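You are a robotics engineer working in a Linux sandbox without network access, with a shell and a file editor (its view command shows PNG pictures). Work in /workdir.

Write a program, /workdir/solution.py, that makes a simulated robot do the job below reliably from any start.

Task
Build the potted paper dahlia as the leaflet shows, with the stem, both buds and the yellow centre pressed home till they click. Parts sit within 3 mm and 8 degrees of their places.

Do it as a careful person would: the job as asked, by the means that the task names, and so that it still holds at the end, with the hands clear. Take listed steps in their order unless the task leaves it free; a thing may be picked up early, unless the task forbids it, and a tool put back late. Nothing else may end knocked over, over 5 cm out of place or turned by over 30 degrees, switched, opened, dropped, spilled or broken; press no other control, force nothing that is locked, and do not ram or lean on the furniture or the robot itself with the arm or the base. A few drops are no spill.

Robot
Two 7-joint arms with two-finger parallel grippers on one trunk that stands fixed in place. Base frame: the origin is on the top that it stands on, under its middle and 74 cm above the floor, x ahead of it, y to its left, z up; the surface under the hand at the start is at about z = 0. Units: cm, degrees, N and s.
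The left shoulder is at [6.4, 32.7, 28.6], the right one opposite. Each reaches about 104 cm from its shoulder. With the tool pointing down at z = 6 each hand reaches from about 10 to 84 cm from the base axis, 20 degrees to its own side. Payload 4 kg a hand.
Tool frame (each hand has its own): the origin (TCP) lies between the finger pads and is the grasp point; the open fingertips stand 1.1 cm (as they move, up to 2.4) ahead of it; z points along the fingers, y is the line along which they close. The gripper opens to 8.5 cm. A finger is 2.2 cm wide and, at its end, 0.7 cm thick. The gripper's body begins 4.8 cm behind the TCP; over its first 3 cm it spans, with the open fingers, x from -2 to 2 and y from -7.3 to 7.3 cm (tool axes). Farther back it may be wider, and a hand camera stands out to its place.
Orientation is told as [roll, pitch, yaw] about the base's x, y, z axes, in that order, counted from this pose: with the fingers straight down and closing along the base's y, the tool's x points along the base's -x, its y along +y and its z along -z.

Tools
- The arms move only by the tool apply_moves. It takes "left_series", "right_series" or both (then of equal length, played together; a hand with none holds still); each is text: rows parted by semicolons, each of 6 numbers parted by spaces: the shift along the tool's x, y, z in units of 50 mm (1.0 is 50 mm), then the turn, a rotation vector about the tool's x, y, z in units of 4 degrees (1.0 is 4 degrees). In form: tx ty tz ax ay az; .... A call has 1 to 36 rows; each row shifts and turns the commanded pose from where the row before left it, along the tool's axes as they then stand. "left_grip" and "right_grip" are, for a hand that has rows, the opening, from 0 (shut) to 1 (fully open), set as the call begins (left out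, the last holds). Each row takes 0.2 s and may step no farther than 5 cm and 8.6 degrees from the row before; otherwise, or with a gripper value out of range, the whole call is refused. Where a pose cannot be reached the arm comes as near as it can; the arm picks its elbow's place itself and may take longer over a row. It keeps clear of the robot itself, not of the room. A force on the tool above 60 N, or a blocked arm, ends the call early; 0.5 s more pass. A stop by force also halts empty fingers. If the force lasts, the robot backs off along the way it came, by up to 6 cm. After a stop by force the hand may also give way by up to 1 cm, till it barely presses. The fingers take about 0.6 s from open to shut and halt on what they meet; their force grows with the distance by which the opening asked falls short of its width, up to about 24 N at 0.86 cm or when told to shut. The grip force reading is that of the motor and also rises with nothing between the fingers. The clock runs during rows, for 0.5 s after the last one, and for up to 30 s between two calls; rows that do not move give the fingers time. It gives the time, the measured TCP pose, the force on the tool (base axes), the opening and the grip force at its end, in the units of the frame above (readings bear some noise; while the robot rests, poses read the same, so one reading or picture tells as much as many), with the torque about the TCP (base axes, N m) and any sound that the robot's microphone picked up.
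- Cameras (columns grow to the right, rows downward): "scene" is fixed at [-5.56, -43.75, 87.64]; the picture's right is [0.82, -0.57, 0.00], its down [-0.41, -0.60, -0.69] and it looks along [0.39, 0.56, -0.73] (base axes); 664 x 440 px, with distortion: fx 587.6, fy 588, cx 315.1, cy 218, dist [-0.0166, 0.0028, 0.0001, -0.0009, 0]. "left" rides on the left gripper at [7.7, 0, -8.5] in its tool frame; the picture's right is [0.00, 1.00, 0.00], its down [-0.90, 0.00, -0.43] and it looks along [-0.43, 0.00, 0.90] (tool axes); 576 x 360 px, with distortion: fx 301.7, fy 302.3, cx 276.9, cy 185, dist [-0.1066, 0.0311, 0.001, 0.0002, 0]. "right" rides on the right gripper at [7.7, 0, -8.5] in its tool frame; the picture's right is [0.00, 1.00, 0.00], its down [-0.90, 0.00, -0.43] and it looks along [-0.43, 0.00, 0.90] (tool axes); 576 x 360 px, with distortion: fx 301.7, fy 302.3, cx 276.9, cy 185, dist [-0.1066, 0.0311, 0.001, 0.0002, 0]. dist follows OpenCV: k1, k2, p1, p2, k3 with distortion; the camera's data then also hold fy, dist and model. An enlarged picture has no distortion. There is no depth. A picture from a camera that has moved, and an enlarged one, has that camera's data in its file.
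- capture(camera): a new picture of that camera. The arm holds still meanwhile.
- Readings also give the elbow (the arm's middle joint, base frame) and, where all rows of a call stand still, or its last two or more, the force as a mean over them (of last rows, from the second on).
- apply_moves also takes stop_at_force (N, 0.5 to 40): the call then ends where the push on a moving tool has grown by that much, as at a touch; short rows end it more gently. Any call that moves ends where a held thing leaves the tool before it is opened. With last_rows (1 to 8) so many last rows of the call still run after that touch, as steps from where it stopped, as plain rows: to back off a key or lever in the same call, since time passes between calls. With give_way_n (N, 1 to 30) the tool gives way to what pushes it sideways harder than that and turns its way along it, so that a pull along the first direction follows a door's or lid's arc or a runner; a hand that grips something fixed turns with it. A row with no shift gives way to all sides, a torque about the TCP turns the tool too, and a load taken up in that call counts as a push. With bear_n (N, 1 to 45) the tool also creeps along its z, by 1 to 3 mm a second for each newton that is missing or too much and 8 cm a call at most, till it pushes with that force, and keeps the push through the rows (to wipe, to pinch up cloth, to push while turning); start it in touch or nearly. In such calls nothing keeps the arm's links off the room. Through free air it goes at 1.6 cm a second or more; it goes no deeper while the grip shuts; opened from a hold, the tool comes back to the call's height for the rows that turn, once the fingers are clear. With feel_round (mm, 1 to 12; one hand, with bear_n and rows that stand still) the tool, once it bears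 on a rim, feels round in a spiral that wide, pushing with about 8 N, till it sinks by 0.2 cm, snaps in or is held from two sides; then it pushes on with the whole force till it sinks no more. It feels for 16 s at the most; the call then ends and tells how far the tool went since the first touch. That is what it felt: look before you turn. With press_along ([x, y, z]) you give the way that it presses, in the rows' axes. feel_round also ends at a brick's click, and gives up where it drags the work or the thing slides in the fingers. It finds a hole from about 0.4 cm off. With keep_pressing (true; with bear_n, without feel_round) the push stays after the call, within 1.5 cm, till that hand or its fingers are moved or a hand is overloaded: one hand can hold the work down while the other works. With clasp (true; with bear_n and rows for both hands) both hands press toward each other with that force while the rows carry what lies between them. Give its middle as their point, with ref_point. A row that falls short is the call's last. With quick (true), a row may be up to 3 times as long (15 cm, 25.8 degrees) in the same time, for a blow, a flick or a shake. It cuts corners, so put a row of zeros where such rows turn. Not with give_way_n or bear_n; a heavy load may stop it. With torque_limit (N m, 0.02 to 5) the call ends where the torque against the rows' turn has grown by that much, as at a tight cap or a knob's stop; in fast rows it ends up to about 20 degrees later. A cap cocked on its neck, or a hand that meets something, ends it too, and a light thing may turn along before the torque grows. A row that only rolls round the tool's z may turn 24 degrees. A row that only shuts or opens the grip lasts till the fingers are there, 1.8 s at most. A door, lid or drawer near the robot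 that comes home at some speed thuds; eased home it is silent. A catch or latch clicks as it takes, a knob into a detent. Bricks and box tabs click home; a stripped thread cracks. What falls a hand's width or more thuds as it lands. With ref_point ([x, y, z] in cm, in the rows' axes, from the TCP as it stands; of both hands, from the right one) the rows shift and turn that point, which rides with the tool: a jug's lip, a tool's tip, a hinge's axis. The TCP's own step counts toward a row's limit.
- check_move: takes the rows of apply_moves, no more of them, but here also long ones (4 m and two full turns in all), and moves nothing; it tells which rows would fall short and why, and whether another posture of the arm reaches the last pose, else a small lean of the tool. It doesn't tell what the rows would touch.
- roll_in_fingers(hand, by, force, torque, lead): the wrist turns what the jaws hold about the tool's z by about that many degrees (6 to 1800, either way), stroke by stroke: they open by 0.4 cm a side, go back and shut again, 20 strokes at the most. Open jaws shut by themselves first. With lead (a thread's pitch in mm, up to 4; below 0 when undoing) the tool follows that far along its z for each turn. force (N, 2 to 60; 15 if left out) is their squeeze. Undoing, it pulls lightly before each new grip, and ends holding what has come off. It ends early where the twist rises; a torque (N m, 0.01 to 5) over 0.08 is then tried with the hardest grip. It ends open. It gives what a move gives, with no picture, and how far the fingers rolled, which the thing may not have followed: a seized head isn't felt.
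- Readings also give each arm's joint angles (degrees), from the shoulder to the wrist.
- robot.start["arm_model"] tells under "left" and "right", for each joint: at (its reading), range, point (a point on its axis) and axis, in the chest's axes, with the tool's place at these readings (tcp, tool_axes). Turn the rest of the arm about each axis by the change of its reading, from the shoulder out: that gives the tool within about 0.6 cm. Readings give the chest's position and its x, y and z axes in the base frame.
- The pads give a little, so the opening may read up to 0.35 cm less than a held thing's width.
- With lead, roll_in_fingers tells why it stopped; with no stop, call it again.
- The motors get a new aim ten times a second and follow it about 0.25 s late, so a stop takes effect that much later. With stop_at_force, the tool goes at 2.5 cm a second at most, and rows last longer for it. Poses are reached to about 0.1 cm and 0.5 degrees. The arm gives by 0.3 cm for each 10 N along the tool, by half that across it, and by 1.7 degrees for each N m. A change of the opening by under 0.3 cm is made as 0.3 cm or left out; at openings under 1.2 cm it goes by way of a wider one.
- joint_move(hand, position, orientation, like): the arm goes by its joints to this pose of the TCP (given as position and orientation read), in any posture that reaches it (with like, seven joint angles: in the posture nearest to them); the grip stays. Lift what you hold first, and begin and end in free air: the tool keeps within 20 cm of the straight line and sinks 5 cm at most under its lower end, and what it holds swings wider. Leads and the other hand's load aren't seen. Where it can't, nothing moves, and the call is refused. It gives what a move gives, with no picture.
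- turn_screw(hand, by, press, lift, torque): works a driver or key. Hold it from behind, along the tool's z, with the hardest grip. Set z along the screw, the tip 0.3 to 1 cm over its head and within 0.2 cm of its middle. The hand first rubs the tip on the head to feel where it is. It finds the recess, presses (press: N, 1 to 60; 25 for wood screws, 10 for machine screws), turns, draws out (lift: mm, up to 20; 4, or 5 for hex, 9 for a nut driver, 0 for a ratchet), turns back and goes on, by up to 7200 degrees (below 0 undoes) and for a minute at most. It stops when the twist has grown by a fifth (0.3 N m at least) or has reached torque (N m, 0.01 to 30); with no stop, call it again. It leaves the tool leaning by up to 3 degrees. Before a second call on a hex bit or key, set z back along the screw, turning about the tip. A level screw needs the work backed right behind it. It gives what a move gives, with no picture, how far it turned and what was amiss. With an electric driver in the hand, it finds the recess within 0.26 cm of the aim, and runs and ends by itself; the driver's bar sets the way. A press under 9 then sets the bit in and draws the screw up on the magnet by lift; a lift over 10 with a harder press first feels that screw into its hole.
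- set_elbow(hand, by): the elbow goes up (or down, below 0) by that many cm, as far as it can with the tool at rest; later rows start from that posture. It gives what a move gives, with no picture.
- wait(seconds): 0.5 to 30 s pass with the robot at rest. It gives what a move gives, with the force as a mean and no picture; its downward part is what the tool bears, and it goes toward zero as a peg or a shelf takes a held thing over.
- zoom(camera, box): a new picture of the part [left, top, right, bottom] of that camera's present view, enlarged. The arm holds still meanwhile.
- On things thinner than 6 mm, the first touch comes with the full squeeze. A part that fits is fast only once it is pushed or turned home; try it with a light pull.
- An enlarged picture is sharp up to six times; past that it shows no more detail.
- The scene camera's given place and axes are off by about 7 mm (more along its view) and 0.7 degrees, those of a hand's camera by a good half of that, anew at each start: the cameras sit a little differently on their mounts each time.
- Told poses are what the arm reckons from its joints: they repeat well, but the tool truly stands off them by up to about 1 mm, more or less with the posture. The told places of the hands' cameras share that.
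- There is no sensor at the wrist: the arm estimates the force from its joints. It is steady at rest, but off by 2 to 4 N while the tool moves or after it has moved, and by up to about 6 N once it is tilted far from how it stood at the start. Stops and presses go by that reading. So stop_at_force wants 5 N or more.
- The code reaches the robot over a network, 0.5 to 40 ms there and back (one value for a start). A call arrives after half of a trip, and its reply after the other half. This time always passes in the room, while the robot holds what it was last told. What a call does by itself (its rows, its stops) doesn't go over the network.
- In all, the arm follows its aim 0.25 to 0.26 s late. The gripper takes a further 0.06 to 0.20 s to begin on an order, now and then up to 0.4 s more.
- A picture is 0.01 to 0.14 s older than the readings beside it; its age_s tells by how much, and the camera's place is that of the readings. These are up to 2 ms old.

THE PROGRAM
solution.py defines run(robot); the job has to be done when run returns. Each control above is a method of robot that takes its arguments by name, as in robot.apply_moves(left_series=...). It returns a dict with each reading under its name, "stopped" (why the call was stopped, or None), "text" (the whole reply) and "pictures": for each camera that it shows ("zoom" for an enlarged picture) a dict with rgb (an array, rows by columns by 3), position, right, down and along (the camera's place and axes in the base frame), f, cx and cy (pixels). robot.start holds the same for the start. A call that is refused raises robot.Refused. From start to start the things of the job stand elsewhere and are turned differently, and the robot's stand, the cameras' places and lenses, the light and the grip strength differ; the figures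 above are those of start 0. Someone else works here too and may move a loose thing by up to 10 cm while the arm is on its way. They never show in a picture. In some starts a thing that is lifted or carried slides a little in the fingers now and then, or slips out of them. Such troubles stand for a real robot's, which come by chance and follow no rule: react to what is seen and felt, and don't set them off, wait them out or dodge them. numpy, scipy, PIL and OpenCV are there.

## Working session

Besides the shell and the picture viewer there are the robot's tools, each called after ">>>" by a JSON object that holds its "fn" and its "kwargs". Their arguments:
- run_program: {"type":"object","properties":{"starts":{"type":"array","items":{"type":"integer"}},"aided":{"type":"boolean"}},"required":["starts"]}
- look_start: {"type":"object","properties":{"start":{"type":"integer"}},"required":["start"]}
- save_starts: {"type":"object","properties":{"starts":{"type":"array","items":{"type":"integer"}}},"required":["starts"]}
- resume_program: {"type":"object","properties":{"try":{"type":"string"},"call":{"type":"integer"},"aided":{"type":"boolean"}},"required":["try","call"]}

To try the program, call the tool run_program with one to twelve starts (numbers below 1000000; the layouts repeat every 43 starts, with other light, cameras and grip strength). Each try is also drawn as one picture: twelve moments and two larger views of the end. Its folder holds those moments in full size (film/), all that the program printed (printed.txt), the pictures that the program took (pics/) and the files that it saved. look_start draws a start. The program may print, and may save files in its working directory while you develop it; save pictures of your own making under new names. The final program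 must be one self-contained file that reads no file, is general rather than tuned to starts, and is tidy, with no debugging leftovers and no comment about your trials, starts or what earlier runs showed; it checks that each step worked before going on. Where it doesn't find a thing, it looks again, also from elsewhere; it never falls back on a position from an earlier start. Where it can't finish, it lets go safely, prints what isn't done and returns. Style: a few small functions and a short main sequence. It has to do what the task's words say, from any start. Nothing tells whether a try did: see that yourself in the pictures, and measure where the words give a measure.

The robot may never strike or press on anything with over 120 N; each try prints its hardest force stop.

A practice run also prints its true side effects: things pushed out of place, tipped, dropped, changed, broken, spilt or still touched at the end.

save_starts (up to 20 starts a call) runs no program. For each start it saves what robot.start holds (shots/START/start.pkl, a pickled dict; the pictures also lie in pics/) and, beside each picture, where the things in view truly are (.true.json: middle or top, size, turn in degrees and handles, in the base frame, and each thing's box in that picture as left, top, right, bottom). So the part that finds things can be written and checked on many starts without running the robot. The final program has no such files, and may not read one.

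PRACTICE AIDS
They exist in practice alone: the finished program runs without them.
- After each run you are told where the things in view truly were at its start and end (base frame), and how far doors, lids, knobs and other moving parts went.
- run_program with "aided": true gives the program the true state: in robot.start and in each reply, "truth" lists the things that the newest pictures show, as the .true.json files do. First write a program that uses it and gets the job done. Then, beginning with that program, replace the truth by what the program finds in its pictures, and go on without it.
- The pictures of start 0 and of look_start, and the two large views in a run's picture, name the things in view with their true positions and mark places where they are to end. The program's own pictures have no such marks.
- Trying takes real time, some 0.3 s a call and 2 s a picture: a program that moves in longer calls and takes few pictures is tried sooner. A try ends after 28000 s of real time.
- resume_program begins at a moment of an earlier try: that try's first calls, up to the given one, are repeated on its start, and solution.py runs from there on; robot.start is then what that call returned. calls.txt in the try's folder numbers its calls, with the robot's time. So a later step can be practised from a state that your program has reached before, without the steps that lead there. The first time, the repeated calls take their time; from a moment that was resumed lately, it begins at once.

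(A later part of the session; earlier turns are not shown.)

>>> {"fn": "run_program", "kwargs": {"starts": [0,1,2,3,4,5,6,7,8,9,10,11], "aided": true}}

```text
start 0: the program crashed; ended at 362 s after 161 calls; force stops 0; side effects: dahlia bud1 is still touched; picture: runs/026_start0/film.png
truly, at the start (base frame, cm): plaster-filled pot middle [41.1, 15.5, 3.8], turned -81.0 degrees; leaf ring middle [14.5, 50.9, 0.7], turned 18.0 degrees; large petal ring middle [25.0, -5.3, 1.3], turned -87.0 degrees; medium petal ring middle [45.7, 30.7, 1.6], turned -83.0 degrees; small petal ring middle [29.4, 26.1, 1.6], turned 118.0 degrees; dahlia stem middle [48.8, -11.9, 8.6], turned -81.0 degrees; dahlia bud middle [17.6, 8.4, 0.8], turned -126.0 degrees; dahlia bud middle [41.4, -23.4, 0.8], turned -40.0 degrees; dahlia centre middle [53.3, 4.4, 1.0], turned -155.0 degrees; drilled block middle [48.8, -11.9, 1.4], turned -81.0 degrees; leaflet middle [68.5, 19.8, 13.3], turned -84.0 degrees; dye tub middle [74.0, -21.0, 2.7], turned -80.0 degrees; dye tub middle [72.0, -26.5, 2.7], turned -115.0 degrees
truly, at the end (base frame, cm): plaster-filled pot middle [41.2, 15.3, 3.8], turned -81.0 degrees; leaf ring middle [14.5, 50.9, 0.7], turned 18.0 degrees; large petal ring middle [25.0, -5.3, 1.3], turned -87.0 degrees; medium petal ring middle [45.7, 30.7, 1.6], turned -83.0 degrees; small petal ring middle [29.4, 26.1, 1.6], turned 118.0 degrees; dahlia stem middle [41.2, 15.3, 13.3], turned 165.0 degrees; dahlia bud middle [41.7, 12.4, 8.8], turned -59.0 degrees; dahlia bud middle [41.8, 12.3, 35.7], turned 165.0 degrees; dahlia centre middle [53.3, 4.4, 1.0], turned -155.0 degrees; leaflet middle [68.5, 19.8, 13.3], turned -84.0 degrees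; drilled block middle [48.8, -11.9, 1.4], turned -81.0 degrees
the bud slipped out of the fingers
the bud slipped out of the fingers
the right arm did not get where it was to go
Traceback (most recent call last):
  File "solution.py", line 995, in run
    build_in(bench, ORDER[bench.done])
    ~~~~~~~~^^^^^^^^^^^^^^^^^^^^^^^^^^
  File "solution.py", line 1058, in g
    r=f(*a,**k)
  File "solution.py", line 963, in build_in
    left = enter(bench, hand, seat)
  File "solution.py", line 1058, in g
    r=f(*a,**k)
  File "solution.py", line 930, in enter
    hand.move(position + (depth + 3) * UP, axes)
    ~~~~~~~~~^^^^^^^^^^^^^^^^^^^^^^^^^^^^^^^^^^^
  File "solution.py", line 572, in move
    raise Trouble(f"the {self.name} arm did not get where it was to go")
<run_path>.Trouble: the right arm did not get where it was to go

During handling of the above exception, another exception occurred:

Traceback (most recent call last):
  File "solution.py", line 1084, in run
    try: _run(_Spy(robot))
         ~~~~^^^^^^^^^^^^^
  File "solution.py", line 999, in run
    recover(bench)
    ~~~~~~~^^^^^^^
  File "solution.py", line 1058, in g
    r=f(*a,**k)
  File "solution.py", line 980, in recover
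    hand.rise()
    ~~~~~~~~~^^
  File "solution.py", line 604, in rise
    self.move(ways_down(self.side, position[None], axes[None], UP, height)[0, 3::-1])
    ~~~~~~~~~^^^^^^^^^^^^^^^^^^^^^^^^^^^^^^^^^^^^^^^^^^^^^^^^^^^^^^^^^^^^^^^^^^^^^^^^
  File "solution.py", line 572, in move
    raise Trouble(f"the {self.name} arm did not get where it was to go")
<run_path>.Trouble: the right arm did not get where it was to go

start 1: the program ran to its end; ended at 786 s after 309 calls; force stops 0; side effects: none; picture: runs/026_start1/film.png
truly, at the start (base frame, cm): plaster-filled pot middle [28.8, -5.4, 3.8], turned 57.0 degrees; leaf ring middle [47.4, 39.8, 0.7], turned 97.0 degrees; large petal ring middle [22.1, -36.5, 1.3], turned -95.0 degrees; medium petal ring middle [39.2, 18.2, 1.6], turned -6.0 degrees; small petal ring middle [15.4, 6.8, 1.6], turned 116.0 degrees; dahlia stem middle [42.5, -25.0, 8.6], turned -90.0 degrees; dahlia bud middle [53.7, -1.4, 0.8], turned 102.0 degrees; dahlia bud middle [50.9, -19.2, 0.8], turned 9.0 degrees; dahlia centre middle [46.8, -2.3, 1.0], turned 64.0 degrees; leaflet middle [67.4, 4.4, 13.3], turned -92.0 degrees; dye tub middle [72.0, -41.5, 2.7], turned -115.0 degrees; plaster tub middle [73.0, -53.0, 4.0], turned -90.0 degrees; drilled block middle [42.5, -25.0, 1.4], turned -90.0 degrees; dye tub middle [74.0, -36.0, 2.7], turned -80.0 degrees; dye tub middle [67.0, -63.0, 2.7], turned -70.0 degrees; dye tub middle [75.0, -61.5, 2.7], turned -85.0 degrees
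truly, at the end (base frame, cm): plaster-filled pot middle [28.8, -5.4, 3.8], turned 58.0 degrees; leaf ring middle [47.4, 39.8, 0.7], turned 97.0 degrees; large petal ring middle [22.1, -36.5, 1.3], turned -95.0 degrees; medium petal ring middle [39.2, 18.2, 1.6], turned -6.0 degrees; dahlia stem middle [28.8, -5.4, 13.3], turned 140.0 degrees; dahlia bud middle [27.2, -8.0, 8.8], turned -178.0 degrees; dahlia bud middle [29.8, -7.0, 8.3], turned -90.0 degrees; dahlia centre middle [46.1, 3.0, 1.0], turned 64.0 degrees
the bud slipped out of the fingers
the bud is nowhere to be seen
the bud slipped out of the fingers
the bud is no longer where it was
the bud is no longer where it was
the bud is no longer where it was
not built in: bud, bud, leaf ring, large ring, medium ring, small ring, centre

start 2: the program ran to its end; ended at 846 s after 322 calls; force stops 0; side effects: none; picture: runs/026_start2/film.png
truly, at the start (base frame, cm): plaster-filled pot middle [16.7, 15.0, 3.8], turned 77.0 degrees; leaf ring middle [23.8, 39.9, 0.7], turned -85.0 degrees; large petal ring middle [18.3, -20.1, 1.3], turned 6.0 degrees; medium petal ring middle [31.6, 8.3, 1.6], turned -11.0 degrees; small petal ring middle [39.7, 23.3, 1.6], turned 160.0 degrees; dahlia stem middle [39.1, -18.2, 8.6], turned -78.0 degrees; dahlia bud middle [30.7, -6.5, 0.8], turned -47.0 degrees; dahlia bud middle [45.5, 5.0, 0.8], turned -49.0 degrees; drilled block middle [39.1, -18.2, 1.4], turned -78.0 degrees; leaflet middle [64.1, 9.8, 13.3], turned -83.0 degrees; ribbon reel middle [58.5, 56.5, 1.1], turned -90.0 degrees; ribbon reel middle [56.5, 63.5, 1.1], turned -90.0 degrees; ribbon reel middle [51.0, 69.0, 1.1], turned -90.0 degrees; crepe fold middle [67.0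, 55.0, 1.8], turned -89.0 degrees; ribbon reel middle [58.0, 70.0, 1.1], turned -90.0 degrees; crepe fold middle [67.0, 55.0, 0.6], turned -94.0 degrees
truly, at the end (base frame, cm): plaster-filled pot middle [16.6, 14.9, 3.8], turned 79.0 degrees; leaf ring middle [23.8, 39.9, 0.7], turned -85.0 degrees; medium petal ring middle [31.6, 8.3, 1.6], turned -11.0 degrees; small petal ring middle [39.7, 23.6, 1.6], turned 154.0 degrees; dahlia stem middle [16.6, 14.9, 13.3], turned -31.0 degrees; dahlia bud middle [16.0, 11.9, 8.8], turned -31.0 degrees; dahlia bud middle [15.2, 18.8, 8.3], turned 118.0 degrees
the bud slipped out of the fingers
the bud is nowhere to be seen
the bud is nowhere to be seen
the bud is nowhere to be seen
the bud slipped out of the fingers
the bud slipped out of the fingers
not built in: bud, bud, leaf ring, large ring, medium ring, small ring, centre

start 3: the program ran to its end; ended at 970 s after 340 calls; force stops 0; side effects: none; picture: runs/026_start3/film.png
truly, at the start (base frame, cm): plaster-filled pot middle [28.8, -17.3, 3.8], turned -98.0 degrees; leaf ring middle [22.0, 4.9, 0.7], turned 149.0 degrees; large petal ring middle [23.6, -53.9, 1.3], turned 159.0 degrees; medium petal ring middle [46.3, -4.4, 1.6], turned 87.0 degrees; small petal ring middle [16.8, -25.9, 1.6], turned 1.0 degrees; dahlia stem middle [42.6, -44.6, 8.6], turned -84.0 degrees; dahlia bud middle [14.2, -14.7, 0.8], turned 153.0 degrees; dahlia bud middle [17.8, -38.8, 0.8], turned -131.0 degrees; dahlia centre middle [40.9, -29.6, 1.0], turned 110.0 degrees; drilled block middle [42.6, -44.6, 1.4], turned -84.0 degrees; leaflet middle [66.7, -21.6, 13.3], turned -95.0 degrees; dye tub middle [72.0, -56.5, 2.7], turned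 -115.0 degrees; ribbon reel middle [63.5, 31.5, 1.1], turned -90.0 degrees
truly, at the end (base frame, cm): plaster-filled pot middle [28.8, -17.3, 3.8], turned -98.0 degrees; large petal ring middle [23.6, -53.9, 1.3], turned 159.0 degrees; medium petal ring middle [46.3, -4.4, 1.6], turned 87.0 degrees; small petal ring middle [16.8, -25.9, 1.6], turned 1.0 degrees; dahlia stem middle [28.8, -17.3, 13.3], turned -53.0 degrees; dahlia bud middle [14.2, -14.7, 0.8], turned 153.0 degrees; dahlia bud middle [29.2, -14.4, 8.8], turned 45.0 degrees; dahlia centre middle [40.9, -29.6, 1.0], turned 110.0 degrees
the bud slipped out of the fingers
the bud is nowhere to be seen
the bud is nowhere to be seen
the bud is nowhere to be seen
the bud is nowhere to be seen
the bud is nowhere to be seen
not built in: bud, bud, leaf ring, large ring, medium ring, small ring, centre

start 4: the program ran to its end; ended at 242 s after 122 calls; force stops 0; side effects: none; picture: runs/026_start4/film.png
truly, at the start (base frame, cm): plaster-filled pot middle [35.4, 11.1, 3.8], turned -146.0 degrees; leaf ring middle [22.7, 31.2, 0.7], turned 87.0 degrees; large petal ring middle [17.2, -14.9, 1.3], turned 165.0 degrees; medium petal ring middle [19.0, 2.2, 1.6], turned 10.0 degrees; small petal ring middle [39.6, 27.6, 1.6], turned -175.0 degrees; dahlia stem middle [39.6, -15.5, 8.6], turned -86.0 degrees; dahlia bud middle [37.9, -3.5, 0.8], turned -11.0 degrees; dahlia bud middle [35.5, -32.7, 0.8], turned 40.0 degrees; dahlia centre middle [46.2, -1.0, 1.0], turned -47.0 degrees; drilled block middle [39.6, -15.5, 1.4], turned -86.0 degrees; leaflet middle [66.4, -4.0, 13.3], turned -90.0 degrees
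truly, at the end (base frame, cm): plaster-filled pot middle [35.4, 11.1, 3.8], turned -146.0 degrees; leaf ring middle [22.7, 31.2, 0.7], turned 87.0 degrees; large petal ring middle [17.2, -14.9, 1.3], turned 165.0 degrees; medium petal ring middle [19.0, 2.2, 1.6], turned 10.0 degrees; small petal ring middle [39.6, 27.6, 1.6], turned -175.0 degrees; dahlia stem middle [35.4, 11.1, 13.3], turned 155.0 degrees; dahlia bud middle [37.9, -3.5, 0.8], turned -11.0 degrees; dahlia bud middle [37.9, 12.7, 8.9], turned 59.0 degrees; dahlia centre middle [48.9, 35.9, 1.0], turned -117.0 degrees
the bud slipped out of the fingers
no hand can bring the bud to its place
no hand can bring the bud to its place
no hand can bring the bud to its place
no hand can bring the bud to its place
no hand can bring the bud to its place
not built in: bud, bud, leaf ring, large ring, medium ring, small ring, centre

start 5: the program ran to its end; ended at 945 s after 295 calls; force stops 0; side effects: dahlia bud1 broken; picture: runs/026_start5/film.png
truly, at the start (base frame, cm): plaster-filled pot middle [24.9, -17.5, 3.8], turned -10.0 degrees; leaf ring middle [32.6, -48.4, 0.7], turned -6.0 degrees; large petal ring middle [36.8, 2.7, 1.3], turned -142.0 degrees; medium petal ring middle [3.8, -46.3, 1.6], turned 112.0 degrees; small petal ring middle [17.1, -37.9, 1.6], turned 42.0 degrees; dahlia stem middle [10.2, 1.5, 8.6], turned 79.0 degrees; dahlia bud middle [11.1, -18.4, 0.8], turned 90.0 degrees; dahlia bud middle [5.2, 16.3, 0.8], turned 22.0 degrees; dahlia centre middle [1.4, -26.3, 1.0], turned -63.0 degrees
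truly, at the end (base frame, cm): plaster-filled pot middle [24.9, -17.5, 3.8], turned -11.0 degrees; leaf ring middle [32.6, -48.4, 0.7], turned -6.0 degrees; large petal ring middle [36.8, 2.7, 1.3], turned -142.0 degrees; medium petal ring middle [3.8, -46.3, 1.6], turned 112.0 degrees; small petal ring middle [17.1, -37.9, 1.6], turned 42.0 degrees; dahlia stem middle [24.9, -17.5, 13.3], turned -26.0 degrees; dahlia bud middle [11.1, -18.4, 0.8], turned 90.0 degrees; dahlia bud middle [28.0, -17.7, 8.2], turned 162.0 degrees; dahlia centre middle [1.4, -26.3, 1.0], turned -63.0 degrees
the bud slipped out of the fingers
the bud is nowhere to be seen
the bud is nowhere to be seen
the bud is nowhere to be seen
the bud is nowhere to be seen
the bud is nowhere to be seen
not built in: bud, bud, leaf ring, large ring, medium ring, small ring, centre

start 6: the program ran to its end; ended at 1010 s after 382 calls; force stops 0; side effects: none; picture: runs/026_start6/film.png
truly, at the start (base frame, cm): plaster-filled pot middle [34.8, -4.0, 3.8], turned 176.0 degrees; leaf ring middle [29.0, 24.3, 0.7], turned -40.0 degrees; large petal ring middle [32.6, -20.5, 1.3], turned -93.0 degrees; medium petal ring middle [13.7, -2.8, 1.6], turned -77.0 degrees; small petal ring middle [48.0, 9.5, 1.6], turned -129.0 degrees; dahlia stem middle [47.3, -16.5, 8.6], turned -95.0 degrees; dahlia bud middle [16.6, -19.2, 0.8], turned -149.0 degrees; dahlia bud middle [48.2, -36.7, 0.8], turned -135.0 degrees; dahlia centre middle [40.6, 4.9, 1.0], turned -14.0 degrees; leaflet middle [64.9, 0.0, 13.3], turned -90.0 degrees; drilled block middle [47.3, -16.5, 1.4], turned -95.0 degrees
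truly, at the end (base frame, cm): plaster-filled pot middle [34.7, -4.1, 3.8], turned 176.0 degrees; leaf ring middle [29.0, 24.3, 0.7], turned -40.0 degrees; large petal ring middle [32.6, -20.5, 1.3], turned -93.0 degrees; medium petal ring middle [13.7, -2.8, 1.6], turned -77.0 degrees; small petal ring middle [48.0, 9.5, 1.6], turned -129.0 degrees; dahlia stem middle [34.7, -4.1, 13.3], turned -90.0 degrees; dahlia centre middle [49.0, 29.9, 1.0], turned -80.0 degrees
the bud slipped out of the fingers
the bud is nowhere to be seen
the bud is nowhere to be seen
the bud is nowhere to be seen
the bud is no longer where it was
the bud is nowhere to be seen
not built in: bud, leaf ring, large ring, medium ring, small ring, centre

start 7: the program ran to its end; ended at 951 s after 298 calls; force stops 0; side effects: none; picture: runs/026_start7/film.png
truly, at the start (base frame, cm): plaster-filled pot middle [35.0, -1.4, 3.8], turned -63.0 degrees; leaf ring middle [24.6, 44.9, 0.7], turned -5.0 degrees; large petal ring middle [13.7, -15.1, 1.3], turned -2.0 degrees; medium petal ring middle [15.4, 16.4, 1.6], turned -166.0 degrees; small petal ring middle [37.2, 19.5, 1.6], turned 65.0 degrees; dahlia stem middle [38.8, -22.3, 8.6], turned -84.0 degrees; dahlia bud middle [48.2, -30.1, 0.8], turned 30.0 degrees; dahlia bud middle [45.6, -7.3, 0.8], turned -95.0 degrees; dahlia centre middle [21.7, 5.6, 1.0], turned 53.0 degrees; leaflet middle [66.3, 1.9, 13.3], turned -89.0 degrees; drilled block middle [38.8, -22.3, 1.4], turned -84.0 degrees
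truly, at the end (base frame, cm): plaster-filled pot middle [35.0, -1.4, 3.8], turned -63.0 degrees; leaf ring middle [24.6, 44.9, 0.7], turned -5.0 degrees; large petal ring middle [13.7, -15.1, 1.3], turned -2.0 degrees; medium petal ring middle [15.4, 16.4, 1.6], turned -166.0 degrees; small petal ring middle [37.2, 19.5, 1.6], turned 65.0 degrees; dahlia stem middle [21.0, -9.3, 0.9], turned 79.0 degrees; dahlia bud middle [38.7, -3.8, 8.3], turned -7.0 degrees; dahlia bud middle [45.6, -7.3, 0.8], turned -95.0 degrees; dahlia centre middle [21.1, 6.1, 1.0], turned 133.0 degrees
NOT HOME stem
the bud slipped out of the fingers
the bud is nowhere to be seen
the bud is nowhere to be seen
the bud is nowhere to be seen
the bud is nowhere to be seen
the bud is nowhere to be seen
not built in: bud, bud, leaf ring, large ring, medium ring, small ring, centre

start 8: the program ran to its end; ended at 952 s after 321 calls; force stops 0; side effects: none; picture: runs/026_start8/film.png
truly, at the start (base frame, cm): plaster-filled pot middle [38.3, 8.5, 3.8], turned 149.0 degrees; leaf ring middle [43.6, 31.1, 0.7], turned -123.0 degrees; large petal ring middle [21.8, -12.7, 1.3], turned 20.0 degrees; medium petal ring middle [23.9, 28.7, 1.6], turned 89.0 degrees; small petal ring middle [22.8, 11.2, 1.6], turned -47.0 degrees; dahlia stem middle [52.4, -1.2, 8.6], turned -84.0 degrees; dahlia bud middle [52.3, 13.1, 0.8], turned -61.0 degrees; dahlia bud middle [46.8, -11.3, 0.8], turned 135.0 degrees; dahlia centre middle [15.5, 2.6, 1.0], turned -56.0 degrees; drilled block middle [52.4, -1.2, 1.4], turned -84.0 degrees; leaflet middle [68.5, 5.6, 13.3], turned -88.0 degrees; dye tub middle [72.0, -26.5, 2.7], turned -115.0 degrees; dye tub middle [74.0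, -21.0, 2.7], turned -80.0 degrees
truly, at the end (base frame, cm): plaster-filled pot middle [38.3, 8.5, 3.8], turned 149.0 degrees; leaf ring middle [43.6, 31.1, 0.7], turned -123.0 degrees; large petal ring middle [21.8, -12.7, 1.3], turned 20.0 degrees; medium petal ring middle [23.9, 28.7, 1.6], turned 89.0 degrees; small petal ring middle [22.7, 11.3, 1.6], turned -47.0 degrees; dahlia stem middle [26.6, 11.2, 0.9], turned -61.0 degrees; dahlia bud middle [52.3, 13.1, 0.8], turned -61.0 degrees; dahlia bud middle [40.9, 7.0, 8.9], turned -54.0 degrees; dahlia centre middle [15.5, 2.6, 1.0], turned -56.0 degrees
NOT HOME stem
the bud slipped out of the fingers
the bud is nowhere to be seen
the bud is nowhere to be seen
the bud is nowhere to be seen
the bud is nowhere to be seen
the bud is nowhere to be seen
not built in: bud, bud, leaf ring, large ring, medium ring, small ring, centre

start 9: the program ran to its end; ended at 946 s after 327 calls; force stops 0; side effects: none; picture: runs/026_start9/film.png
truly, at the start (base frame, cm): plaster-filled pot middle [14.8, 20.1, 3.8], turned -83.0 degrees; leaf ring middle [29.3, 52.9, 0.7], turned -116.0 degrees; large petal ring middle [22.2, -17.3, 1.3], turned 133.0 degrees; medium petal ring middle [34.3, 25.8, 1.6], turned 135.0 degrees; small petal ring middle [44.9, 8.0, 1.6], turned -49.0 degrees; dahlia stem middle [41.5, -15.6, 8.6], turned -89.0 degrees; dahlia bud middle [17.2, 5.7, 0.8], turned -139.0 degrees; dahlia bud middle [47.7, -4.8, 0.8], turned -27.0 degrees; dahlia centre middle [53.1, 18.8, 1.0], turned 11.0 degrees; drilled block middle [41.5, -15.6, 1.4], turned -89.0 degrees; ribbon reel middle [63.5, 61.5, 1.1], turned -90.0 degrees; leaflet middle [67.8, 12.0, 13.3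], turned -88.0 degrees; crepe fold middle [72.0, 60.0, 1.8], turned -89.0 degrees; crepe fold middle [72.0, 60.0, 0.6], turned -94.0 degrees; ribbon reel middle [61.5, 68.5, 1.1], turned -90.0 degrees
truly, at the end (base frame, cm): plaster-filled pot middle [14.8, 20.1, 3.8], turned -83.0 degrees; leaf ring middle [29.3, 52.9, 0.7], turned -116.0 degrees; large petal ring middle [22.2, -17.3, 1.3], turned 133.0 degrees; medium petal ring middle [34.3, 25.8, 1.6], turned 135.0 degrees; small petal ring middle [44.9, 8.0, 1.6], turned -49.0 degrees; dahlia stem middle [14.8, 20.1, 13.3], turned -28.0 degrees; dahlia bud middle [17.2, 5.7, 0.8], turned -139.0 degrees; dahlia bud middle [15.2, 17.1, 8.8], turned -14.0 degrees; dahlia centre middle [53.1, 18.8, 1.0], turned 11.0 degrees
the bud slipped out of the fingers
the bud is nowhere to be seen
the bud is nowhere to be seen
the bud is nowhere to be seen
the bud is nowhere to be seen
the bud is nowhere to be seen
not built in: bud, bud, leaf ring, large ring, medium ring, small ring, centre

start 10: the program ran to its end; ended at 876 s after 284 calls; force stops 0; side effects: none; picture: runs/026_start10/film.png
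truly, at the start (base frame, cm): plaster-filled pot middle [13.8, 18.7, 3.8], turned -177.0 degrees; leaf ring middle [23.3, 42.0, 0.7], turned 79.0 degrees; large petal ring middle [9.8, -17.6, 1.3], turned 76.0 degrees; medium petal ring middle [25.7, 3.9, 1.6], turned 28.0 degrees; small petal ring middle [43.1, 36.0, 1.6], turned -10.0 degrees; dahlia stem middle [39.1, -15.6, 8.6], turned -113.0 degrees; dahlia bud middle [41.0, 16.6, 0.8], turned -145.0 degrees; dahlia bud middle [43.7, -1.4, 0.8], turned -165.0 degrees; dahlia centre middle [36.4, 8.8, 1.0], turned -48.0 degrees; leaflet middle [61.9, 6.1, 13.3], turned -94.0 degrees; drilled block middle [39.1, -15.6, 1.4], turned -113.0 degrees; ribbon reel middle [58.5, 56.5, 1.1], turned -90.0 degrees; ribbon reel middle [51.0, 69.0, 1.1], turned -90.0 degrees; ribbon reel middle [56.5, 63.5, 1.1], turned -90.0 degrees; ribbon reel middle [58.0, 70.0, 1.1], turned -90.0 degrees
truly, at the end (base frame, cm): plaster-filled pot middle [13.8, 18.7, 3.8], turned -177.0 degrees; leaf ring middle [23.3, 42.0, 0.7], turned 79.0 degrees; large petal ring middle [9.8, -17.6, 1.3], turned 76.0 degrees; medium petal ring middle [25.7, 3.9, 1.6], turned 28.0 degrees; small petal ring middle [43.1, 36.0, 1.6], turned -10.0 degrees; dahlia stem middle [13.8, 18.7, 13.3], turned -51.0 degrees; dahlia bud middle [16.8, 18.9, 8.9], turned -46.0 degrees; dahlia bud middle [45.3, -1.7, 0.8], turned -119.0 degrees; dahlia centre middle [36.4, 8.8, 1.0], turned -48.0 degrees
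the bud slipped out of the fingers
the bud is nowhere to be seen
the bud is nowhere to be seen
the bud is nowhere to be seen
the bud slipped out of the fingers
the bud is nowhere to be seen
not built in: bud, bud, leaf ring, large ring, medium ring, small ring, centre

start 11: the program ran to its end; ended at 923 s after 366 calls; force stops 0; side effects: none; picture: runs/026_start11/film.png
truly, at the start (base frame, cm): plaster-filled pot middle [23.8, 5.6, 3.8], turned -80.0 degrees; leaf ring middle [31.5, 32.7, 0.7], turned 1.0 degrees; large petal ring middle [17.4, -12.4, 1.3], turned -103.0 degrees; medium petal ring middle [42.9, 6.1, 1.6], turned 86.0 degrees; small petal ring middle [23.0, 18.9, 1.6], turned -73.0 degrees; dahlia stem middle [40.8, -12.8, 8.6], turned -97.0 degrees; dahlia bud middle [41.3, 20.1, 0.8], turned 92.0 degrees; dahlia bud middle [35.2, -29.5, 0.8], turned 143.0 degrees; dahlia centre middle [13.8, 3.2, 1.0], turned -74.0 degrees; drilled block middle [40.8, -12.8, 1.4], turned -97.0 degrees; leaflet middle [64.0, 3.0, 13.3], turned -87.0 degrees; ribbon reel middle [58.5, 56.5, 1.1], turned -90.0 degrees; crepe fold middle [67.0, 55.0, 1.8], turned -89.0 degrees
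truly, at the end (base frame, cm): plaster-filled pot middle [23.8, 5.5, 3.8], turned -80.0 degrees; leaf ring middle [31.5, 32.7, 0.7], turned 1.0 degrees; large petal ring middle [17.4, -12.4, 1.3], turned -103.0 degrees; medium petal ring middle [42.9, 6.1, 1.6], turned 86.0 degrees; small petal ring middle [23.0, 18.9, 1.6], turned -73.0 degrees; dahlia stem middle [23.8, 5.5, 13.3], turned 112.0 degrees; dahlia bud middle [24.4, 2.6, 8.8], turned -29.0 degrees; dahlia bud middle [23.3, 8.5, 8.8], turned 72.0 degrees; dahlia centre middle [22.0, -30.0, 1.0], turned -4.0 degrees
the bud slipped out of the fingers
the bud is nowhere to be seen
the bud is no longer where it was
the bud is nowhere to be seen
the bud is nowhere to be seen
the bud is no longer where it was
not built in: bud, leaf ring, large ring, medium ring, small ring, centre
```

```bash
cd /workdir && for s in 3 4 9 1; do echo == $s; grep -v "measure.* 0.5 q" runs/026_start$s/log.txt | awk '/TAKE bud/{f=1} f' | head -14 | cut -c1-190; done; echo; for s in 7 8; do echo == $s; grep -v "measure.* 0.5 q" runs/026_start$s/log.txt | awk '/TAKE stem/{f=1} f' | head -16 | cut -c1-190; done
```

```text
== 3
[ 57  108] TAKE bud 1 cost 0.0 lean -68 (19.5 -36.6 2.9)
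[ 61  140] measure v31 left bud 0.3 q 0.49 mid (17.94 -38.61 0.77) tilt 79 az -131 ERR (0.14 0.19 -0.03) tilt 79 yaw -131.0
[ 66  147]    squeezed gap 2.42 force 20.8
[ 67  147] grip v32 bud q 0.48 F 20.8 gap 2.42 at (-0.29 -0.03 2.16) lean (-69.6 -0.6) tilt 80 TRUE (-2.10 -0.04 2.53) tilt 79 err (-0.16 0.02 0.36)
[ 69  148] grip v33 bud q 0.52 F 20.7 gap 2.42 at (-0.39 -0.02 2.17) lean (-68.8 -0.3) tilt 79 TRUE (-2.05 0.02 2.49) tilt 79 err (-0.30 -0.02 0.44)
[ 71  152] grip v34 bud q 0.53 F 20.6 gap 2.42 at (-0.56 -0.02 2.36) lean (-69.0 -0.4) tilt 80 TRUE (-2.08 0.00 2.52) tilt 79 err (-0.44 -0.01 0.59)
[ 72  152] REFUSED joint_move it found no way there; nothing moved
[ 75  169] carried cost 0.0 (30.6 -13.1 12.3)
[ 77  170] seat v35 q 0.64 (29.12 -14.45 5.70) moved (-0.08 0.04 0.00) 
[ 78  170] grip v36 bud q 0.51 F 20.6 gap 2.42 at (-0.48 -0.02 2.27) lean (-68.9 -0.4) tilt 0 TRUE (-2.13 0.10 2.52) tilt 0 err (-0.31 -0.11 0.51)
[ 80  175] entered, left -0.06788295925634792
[ 81  178]     left {'bear_n': 26} (30.62 -12.96 9.38) F (-2 -3 1) gap 2.87 heard snap | stopped in row 10 (left hand): the held thing left the tool
[ 81  178] TROUBLE build_in the bud slipped out of the fingers
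[135  333] TROUBLE build_in the bud is nowhere to be seen
== 4
[ 79  136] TAKE bud 1 cost 0.9 lean -76 (33.5 -33.8 2.9)
[ 82  152] measure v36 left bud 0.3 q 0.52 mid (35.33 -32.84 0.76) tilt 79 az 40 ERR (-0.17 -0.14 -0.04) tilt 79 yaw 40.0
[ 86  158]    squeezed gap 2.35 force 21.6
[ 87  158] grip v37 bud q 0.51 F 21.6 gap 2.35 at (-0.28 0.02 1.87) lean (-76.4 0.2) tilt 79 TRUE (-2.22 0.03 2.14) tilt 79 err (-0.10 -0.02 0.23)
[ 89  159] grip v38 bud q 0.57 F 2.8 gap 2.44 at (-0.29 0.00 1.78) lean (-76.5 0.5) tilt 80 TRUE (-2.32 -0.11 2.07) tilt 80 err (-0.00 0.10 0.20)
[ 91  163] grip v39 bud q 0.46 F 2.3 gap 2.44 at (-0.28 0.01 1.76) lean (-76.3 0.5) tilt 79 TRUE (-2.34 -0.03 2.11) tilt 80 err (0.03 0.01 0.14)
[ 93  171] carried cost 1.0 (38.3 14.4 11.6)
[ 95  172] seat v40 q 0.64 (37.87 12.70 5.70) moved (0.04 -0.07 0.00) 
[ 96  172] grip v41 bud q 0.54 F 2.8 gap 2.44 at (-0.24 -0.00 1.73) lean (-76.3 0.4) tilt 0 TRUE (-2.25 0.02 2.04) tilt 0 err (-0.03 -0.04 0.18)
[ 98  178] entered, left 0.011627618337798573
[ 99  179]     left {'bear_n': 26} (38.35 14.32 9.89) F (2 -0 -2) gap 2.29 heard None | stopped in row 5 (left hand): the held thing left the tool
[ 99  179] TROUBLE build_in the bud slipped out of the fingers
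[116  220] TROUBLE build_in no hand can bring the bud to its place
[117  223] TROUBLE build_in no hand can bring the bud to its place
== 9
[ 58  110] TAKE bud -1 cost 0.5 lean -76 (47.3 -2.8 2.9)
[ 61  125] measure v32 right bud 0.3 q 0.44 mid (47.62 -4.75 0.78) tilt 79 az -84 ERR (-0.08 0.05 -0.02) tilt 80 yaw -27.0
[ 66  132]    squeezed gap 2.38 force 15.8
[ 67  132] grip v33 bud q 0.44 F 15.8 gap 2.38 at (-0.31 0.01 1.96) lean (-77.1 -0.8) tilt 80 TRUE (-2.10 0.06 2.15) tilt 80 err (-0.26 -0.02 0.28)
[ 69  134] grip v34 bud q 0.52 F 16.2 gap 2.38 at (-0.39 0.01 2.05) lean (-77.4 -0.8) tilt 81 TRUE (-2.16 -0.01 2.15) tilt 80 err (-0.28 0.05 0.36)
[ 71  137] grip v35 bud q 0.49 F 15.8 gap 2.38 at (-0.44 0.02 2.11) lean (-77.4 -0.8) tilt 80 TRUE (-2.16 0.01 2.21) tilt 80 err (-0.34 0.04 0.36)
[ 73  144] carried cost 0.2 (17.0 16.1 11.8)
[ 75  145] seat v36 q 0.66 (15.23 17.13 5.70) moved (-0.11 0.07 0.00) 
[ 76  145] grip v37 bud q 0.54 F 15.6 gap 2.38 at (-0.42 0.01 2.09) lean (-77.6 -0.8) tilt 0 TRUE (-2.21 0.02 2.22) tilt 0 err (-0.26 0.02 0.32)
[ 78  151] entered, left -0.054372376606194504
[ 79  153]     right {'bear_n': 26} (16.97 16.07 9.02) F (-2 -2 -0) gap 1.75 heard snap | stopped in row 9 (right hand): the held thing left the tool
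[ 79  153] TROUBLE build_in the bud slipped out of the fingers
[129  313] TROUBLE build_in the bud is nowhere to be seen
[178  469] TROUBLE build_in the bud is nowhere to be seen
== 1
[ 33   55] TAKE bud -1 cost 3.4 lean 79 (55.7 -2.8 2.9)
[ 36   62] measure v25 right bud 0.3 q 0.41 mid (53.77 -1.42 0.76) tilt 79 az 158 ERR (0.07 -0.02 -0.04) tilt 80 yaw 102.0
[ 41   70]    squeezed gap 2.4 force 18.2
[ 42   70] grip v26 bud q 0.42 F 18.2 gap 2.4 at (-0.06 -0.01 1.77) lean (78.5 0.6) tilt 79 TRUE (2.14 -0.03 2.06) tilt 81 err (-0.14 -0.00 0.12)
[ 44   72] grip v27 bud q 0.41 F 17.9 gap 2.4 at (-0.05 -0.00 1.77) lean (79.0 0.9) tilt 79 TRUE (2.12 -0.00 1.98) tilt 81 err (-0.11 -0.03 0.20)
[ 46   76] grip v28 bud q 0.43 F 18.2 gap 2.4 at (-0.04 -0.00 1.76) lean (78.8 0.8) tilt 79 TRUE (2.11 -0.03 2.03) tilt 81 err (-0.10 -0.00 0.14)
[ 48   82] carried cost 0.0 (23.8 16.9 2.9)
[ 48   82] PUT DOWN bud (19.1 19.2 0.2)
[ 56   92] TAKE centre 1 cost 0.0 lean -79 (45.4 -2.4 2.8)
[ 60  106] measure v31 left centre 0.3 q 0.45 mid (46.69 -2.27 1.05) tilt 84 az -6 ERR (-0.11 0.03 0.05) tilt 84 yaw 64.0
[ 65  112] grip v32 centre q 0.43 F 31.0 gap 2.16 at (-0.52 0.01 1.74) lean (-77.2 0.3) tilt 82 TRUE (-1.46 -0.01 2.01) tilt 85 err (0.16 0.02 -0.09)
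[ 67  114] grip v33 centre q 0.45 F 30.3 gap 2.16 at (-0.49 0.01 1.70) lean (-76.9 0.4) tilt 82 TRUE (-1.41 0.03 1.99) tilt 84 err (0.14 -0.03 -0.11)
[ 69  117] grip v34 centre q 0.46 F 30.6 gap 2.16 at (-0.51 0.01 1.73) lean (-77.4 0.4) tilt 82 TRUE (-1.37 0.02 1.97) tilt 84 err (0.08 -0.02 -0.07)
[ 71  122] carried cost 0.0 (44.5 3.2 2.8)

== 7
[ 32   42] TAKE stem -1 cost 0.4 lean -0 (38.7 -22.1 13.0)
[ 35   60] measure v24 right stem 0.3 q 0.46 mid (38.76 -22.39 8.62) tilt 0 az -180 ERR (-0.04 -0.09 0.02) tilt 0 yaw -84.0
[ 40   66] grip v25 stem q 0.26 F 31.8 gap 0.6 at (-0.07 -0.00 -0.04) lean (0.1 0.0) tilt 0 TRUE (-0.05 0.09 4.42) tilt 0 err (-0.01 -0.09 -0.06)
[ 42   69] grip v26 stem q 0.28 F 32.0 gap 0.6 at (-0.27 0.03 0.25) lean (0.6 0.2) tilt 1 TRUE (-0.11 0.02 4.40) tilt 0 err (-0.11 -0.01 0.25)
[ 44   73] grip v27 stem q 0.28 F 31.6 gap 0.6 at (-0.26 0.03 0.25) lean (0.6 0.2) tilt 1 TRUE (-0.14 -0.00 4.39) tilt 0 err (-0.07 0.02 0.26)
[ 46   92] carried cost 0.7 (34.8 -1.9 17.9)
[ 48   92] seat v28 q 0.64 (34.94 -1.34 5.40) moved (-0.09 0.43 0.00) ERR (-0.06 0.06) tilt 0
[ 49   92] grip v29 stem q 0.27 F 31.4 gap 0.6 at (-0.78 0.05 1.63) lean (0.8 0.4) tilt 0 TRUE (-0.10 -0.07 4.48) tilt 1 err (-0.63 0.08 1.55)
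[ 51  100]     right {'stop_at_force': 6} (34.21 -1.52 19.82) F (-2 -0 0) gap 0.6 heard None | stopped in row 19 (right hand): FORCE
[ 51  100] entered, left 0.5067759506561488
[ 52  102]     right {'bear_n': 30} (34.51 -1.38 19.06) F (-0 -2 30) gap 0.6 heard None | None
[ 54  106]     right {'bear_n': 38} (34.49 -1.35 19.03) F (-1 -4 38) gap 0.6 heard None | None
[ 58  113] TAKE bud -1 cost 0.0 lean -68 (48.0 -32.2 2.9)
[ 61  128] measure v30 right bud 0.3 q 0.53 mid (48.27 -30.25 0.78) tilt 79 az 85 ERR (0.07 -0.15 -0.02) tilt 80 yaw 30.0
[ 66  136]    squeezed gap 2.24 force 17.2
[ 67  136] grip v31 bud q 0.47 F 17.2 gap 2.24 at (-0.41 0.00 2.10) lean (-70.6 0.1) tilt 81 TRUE (-2.15 0.11 2.42) tilt 81 err (-0.24 -0.11 0.38)
== 8
[ 26   38] TAKE stem 1 cost 0.8 lean -0 (52.6 -1.2 13.0)
[ 30   51] measure v18 left stem 0.3 q 0.43 mid (52.47 -1.22 8.61) tilt 0 az -180 ERR (0.07 -0.02 0.01) tilt 0 yaw -84.0
[ 35   57] grip v19 stem q 0.27 F 31.2 gap 0.61 at (0.15 0.08 -0.18) lean (-0.5 0.6) tilt 1 TRUE (0.13 -0.04 4.38) tilt 0 err (-0.02 0.07 -0.16)
[ 37   60] grip v20 stem q 0.30 F 31.9 gap 0.61 at (0.20 0.09 -0.27) lean (-0.6 0.7) tilt 1 TRUE (0.10 0.00 4.36) tilt 0 err (0.06 0.04 -0.23)
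[ 39   64] grip v21 stem q 0.30 F 32.6 gap 0.61 at (0.79 0.07 1.51) lean (-7.4 0.5) tilt 7 TRUE (0.12 0.04 4.38) tilt 0 err (0.10 -0.01 1.50)
[ 41   75] carried cost 0.0 (37.5 8.6 19.1)
[ 43   76] seat v22 q 0.45 (38.44 8.58 5.40) moved (-0.01 0.10 0.00) ERR (0.14 0.08) tilt 0
[ 44   76] grip v23 stem q 0.18 F 31.4 gap 0.61 at (0.68 0.07 3.14) lean (-9.8 0.5) tilt 3 TRUE (-0.06 0.02 4.26) tilt 7 err (-0.01 0.01 3.22)
[ 46   82] entered, left 0.062094981384858555
[ 47   85]     left {'bear_n': 30} (37.41 8.38 18.86) F (-7 5 31) gap 0.55 heard None | None
[ 49   89]     left {'bear_n': 38} (37.34 8.37 18.80) F (-7 4 38) gap 0.55 heard None | None
[ 53   95] TAKE bud -1 cost 0.2 lean -68 (46.2 -13.4 2.9)
[ 57  123] measure v24 right bud 0.3 q 0.42 mid (46.84 -11.53 0.77) tilt 79 az 78 ERR (0.04 -0.23 -0.03) tilt 80 yaw 135.0
[ 62  130]    squeezed gap 2.35 force 13.6
[ 63  130] grip v25 bud q 0.42 F 13.6 gap 2.35 at (-0.19 -0.02 2.04) lean (-70.6 0.4) tilt 81 TRUE (-2.13 0.06 2.51) tilt 80 err (-0.04 -0.09 0.22)
[ 65  131] grip v26 bud q 0.50 F 13.4 gap 2.35 at (-0.35 -0.02 2.24) lean (-71.0 0.5) tilt 82 TRUE (-2.14 0.02 2.53) tilt 80 err (-0.20 -0.06 0.40)
```

```bash
cd /workdir && cat > slides.py <<'E'
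import sys,re,glob
for f in sorted(glob.glob(f'runs/{sys.argv[1]}/log.txt'),key=lambda f:int(f.split('start')[1].split('/')[0])):
    out=[];cur=None
    for l in open(f):
        if 'TAKE' in l: cur=[l[11:].split()[1][:4]]; out.append(cur)
        m=re.search(r'grip v.* F ([\d.]+) .*TRUE \((\S+) (\S+) (\S+)\) tilt (\d+)',l)
        if m and cur: cur.append((float(m[1]),float(m[2]),float(m[4])))
        if 'left the tool' in l and cur: cur.append('LEFT'+('p' if 'bear_n' in l else '!!'))
        if 'crack' in l and cur: cur.append('CRACK'+('p' if 'bear_n' in l else ''))
    s=''
    for c in out:
        T=[x for x in c[1:] if isinstance(x,tuple)]
        s+=' | '+c[0]
        if T: s+=f" F{T[0][0]:.0f}"+(f">{T[-1][0]:.0f}" if abs(T[-1][0]-T[0][0])>3 else '')+''.join(f" ({t[1]-T[0][1]:.1f},{t[2]-T[0][2]:.1f})" if max(abs(t[1]-T[0][1]),abs(t[2]-T[0][2]))>.17 else ' .' for t in T[1:])
        s+=''.join(' '+x for x in c[1:] if isinstance(x,str))
    print(f.split('start')[1].split('/')[0],s)
E
python3 slides.py '026_*'; grep -B8 -A3 crack runs/026_start5/log.txt | cut -c1-180; grep -A12 "TAKE bud" runs/026_start0/log.txt | tail -14| cut -c1-180
```

```text
0  | stem F22 (-0.1,2.0) (-0.0,2.0) (-0.1,2.1) | bud F18 . . . LEFTp | bud F18 . . . LEFT!! | bud F18 . .
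1  | bud F18 . . | cent F31 . . | stem F29 . . . | bud F16 . . . LEFTp | bud F17 . . . LEFTp | bud | bud | bud
2  | cent F36 . . | stem F34 . . . | bud F16 . . . LEFT!! LEFTp | bud F17 . . LEFT!! | bud F18 . . . LEFTp
3  | stem F42 . . . | bud F21 . . . LEFTp
4  | cent F23 . . | stem F22 . . . | bud F22>3 . . . LEFTp
5  | stem F41 . . . | bud F23 . . (0.8,-0.2) LEFT!! CRACK LEFTp
6  | cent F38 . . | stem F36 (-0.0,1.5) (0.0,1.6) (0.0,1.9) | bud F19 . . . | bud F17 . . . LEFTp | bud
7  | stem F32 . . . | bud F17 . . . LEFTp
8  | stem F31 . . (-0.2,-0.1) | bud F14 . . . LEFTp
9  | stem F31 . . . | bud F16 . . . LEFTp
10  | stem F27 . . . | bud F17 . . (0.2,0.0) LEFTp | bud F16 LEFT!! LEFT!!
11  | cent F26 . . | stem F24 . . . | bud F20 . . . | bud F13 . . . LEFTp | bud | bud
[ 38   78] grip v21 stem q 0.30 F 40.8 gap 0.59 at (-0.36 0.03 0.47) lean (1.3 0.0) tilt 1 TRUE (-0.06 -0.05 4.44) tilt 0 err (-0.20 0.08 0.43)
[ 40   89] carried cost 0.6 (24.7 -16.9 18.2)
[ 42   90] seat v22 q 0.66 (24.80 -17.30 5.40) moved (-0.16 -0.19 0.00) ERR (-0.10 0.20) tilt 0
[ 43   90] grip v23 stem q 0.29 F 40.9 gap 0.59 at (-0.34 0.03 0.45) lean (1.3 -0.0) tilt 0 TRUE (-0.16 -0.06 4.38) tilt 1 err (-0.08 0.09 0.47)
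[ 45   97] entered, left 0.00886857267886186
[ 46  100]     left {'bear_n': 30} (24.76 -17.33 17.77) F (0 5 31) gap 0.59 heard snap | None
[ 50  107] TAKE bud -1 cost 0.0 lean -76 (2.7 15.3 2.9)
[ 54  123] measure v24 right bud 0.3 q 0.50 mid (5.00 16.35 0.78) tilt 79 az 21 ERR (-0.20 0.05 -0.02) tilt 79 yaw 22.0
[ 58  130]     right {} (2.99 15.58 2.83) F (-0 1 1) gap 2.32 heard crack | stopped in row 1 (right hand): the held thing left the tool
[ 60  131]    squeezed gap 2.13 force 22.7
[ 61  131] grip v25 bud q 0.40 F 22.7 gap 2.13 at (-0.69 -0.05 2.24) lean (-79.0 1.0) tilt 82 TRUE (-2.31 -0.17 2.06) tilt 81 err (-0.45 0.09 0.58)
[ 63  133] grip v26 bud q 0.45 F 22.7 gap 2.13 at (-1.24 -0.07 2.81) lean (-80.3 1.0) tilt 83 TRUE (-2.35 -0.09 2.07) tilt 81 err (-0.96 -0.02 1.10)
[142  323] measure v58 left bud 0.5 q 0.43 mid (32.30 7.17 0.79) tilt 79 az 28 ERR (-0.20 -0.33 -0.01) tilt 80 yaw -73.0
[142  323] TAKE bud -1 cost 0.7 lean -68 (30.2 6.1 2.9)
[146  338] measure v59 right bud 0.3 q 0.48 mid (32.30 7.42 0.79) tilt 79 az 28 ERR (-0.20 -0.08 -0.01) tilt 80 yaw -73.0
[152  346]    squeezed gap 2.37 force 18.5
[153  346] grip v60 bud q 0.46 F 18.5 gap 2.37 at (-0.15 -0.00 2.05) lean (-69.1 -0.0) tilt 80 TRUE (-2.00 -0.01 2.55) tilt 80 err (-0.11 0.01 0.25)
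[155  348] grip v61 bud q 0.56 F 17.8 gap 2.37 at (-0.28 0.01 2.20) lean (-69.4 0.2) tilt 80 TRUE (-2.00 0.01 2.50) tilt 80 err (-0.24 -0.00 0.43)
[157  351] grip v62 bud q 0.50 F 18.3 gap 2.37 at (-0.23 0.01 2.14) lean (-69.2 0.4) tilt 80 TRUE (-1.92 0.01 2.56) tilt 80 err (-0.27 -0.01 0.32)
[159  358] carried cost 0.0 (42.6 10.7 11.9)
[160  359] TROUBLE enter the right arm did not get where it was to go
[161  362] TROUBLE recover the right arm did not get where it was to go
[161  362] Traceback (most recent call last):
  File "solution.py", line 995, in run
    build_in(bench, ORDER[bench.done])
    ~~~~~~~~^^^^^^^^^^^^^^^^^^^^^^^^^^
```

```bash
cd /workdir && for s in 0 2 10; do echo == $s; grep -v "measure.* 0.5 q" runs/026_start$s/log.txt | grep -B3 -A1 "{} .*left the tool" | cut -c1-170; done; grep -n "squeezed" runs/026_start*/log.txt | awk '{print $1,$(NF-2),$NF}' | sed 's/runs.026_//;s/.log.txt.*\[//' | tr '\n' ';'
```

```text
== 0
[132  307] carried cost 0.0 (42.6 10.7 12.4)
[134  308] seat v55 q 0.25 (41.64 12.37 5.70) moved (0.06 -0.14 0.00) 
[135  308] grip v56 bud q 0.51 F 17.8 gap 2.4 at (-0.58 -0.02 2.43) lean (-70.4 -0.6) tilt 0 TRUE (-1.88 0.06 2.34) tilt 0 err (-0.68 -0.05 0.79)
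[136  310]     right {} (42.67 10.59 14.71) F (-2 -2 1) gap 1.53 heard None | stopped in row 2 (right hand): the held thing left the tool
[136  310] TROUBLE enter the bud slipped out of the fingers
== 2
[ 75  137]     right {'bear_n': 30} (16.68 14.83 17.09) F (-3 -0 26) gap 0.59 heard snap | None
[ 79  144] TAKE bud -1 cost 0.0 lean 60 (28.9 -4.5 2.8)
[ 82  150] measure v37 right bud 0.3 q 0.44 mid (30.56 -6.48 0.79) tilt 79 az -46 ERR (-0.14 0.02 -0.01) tilt 79 yaw -47.0
[ 86  157]     right {} (28.77 -4.61 2.87) F (1 2 1) gap 2.33 heard None | stopped in row 1 (right hand): the held thing left the tool
[ 87  158]    squeezed gap 2.2 force 15.6
--
[289  782] grip v132 bud q 0.47 F 17.4 gap 2.36 at (-0.60 -0.01 2.02) lean (-69.4 -1.1) tilt 80 TRUE (-2.21 0.04 2.30) tilt 79 err (-0.35 -0.01 0.45)
[291  785] grip v133 bud q 0.41 F 17.2 gap 2.36 at (-0.70 -0.00 2.04) lean (-68.7 -1.2) tilt 80 TRUE (-2.22 0.13 2.33) tilt 78 err (-0.44 -0.09 0.48)
[292  785] REFUSED joint_move it found no way there; nothing moved
[293  790]     left {} (43.84 9.37 39.62) F (1 1 -0) gap 1.92 heard thud, thud | stopped (left hand): the held thing left the tool
[293  790] TROUBLE carry the bud slipped out of the fingers
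== 10
[211  626] TROUBLE build_in the bud is nowhere to be seen
[226  670] TAKE bud -1 cost 12.3 lean -76 (45.8 -0.7 2.9)
[230  696] measure v99 right bud 0.3 q 0.44 mid (43.98 -1.45 0.78) tilt 79 az -165 ERR (0.28 -0.05 -0.02) tilt 79 yaw -165.0
[234  702]     right {} (45.97 -0.67 2.81) F (2 0 -1) gap 2.41 heard None | stopped in row 1 (right hand): the held thing left the tool
[235  703]    squeezed gap 2.38 force 15.6
[236  703] grip v100 bud q 0.41 F 15.6 gap 2.38 at (-0.24 -0.02 1.73) lean (-76.4 1.4) tilt 79 TRUE (-2.40 -0.08 2.15) tilt 80 err (0.12 0.02 0.07)
[237  705]     right {} (45.97 -0.63 6.85) F (2 1 -1) gap 1.87 heard None | stopped in row 3 (right hand): the held thing left the tool
[237  705] TROUBLE take the bud slipped out of the fingers
start0 2.4 18.0;start0125 2.4 18.0;start0152 2.37 18.5;start1 2.4 18.2;start1113 2.28 15.5;start1231 2.36 17.1;start10 2.41 16.7;start10235 2.38 15.6;start11 2.31 19.6;start11110 2.42 12.7;start2 2.2 15.6;start2286 2.36 17.1;start2306 2.29 18.4;start3 2.42 20.8;start4 2.35 21.6;start5 2.13 22.7;start6 2.4 18.6;start6115 2.35 17.1;start7 2.24 17.2;start8 2.35 13.6;start9 2.38 15.8;
```

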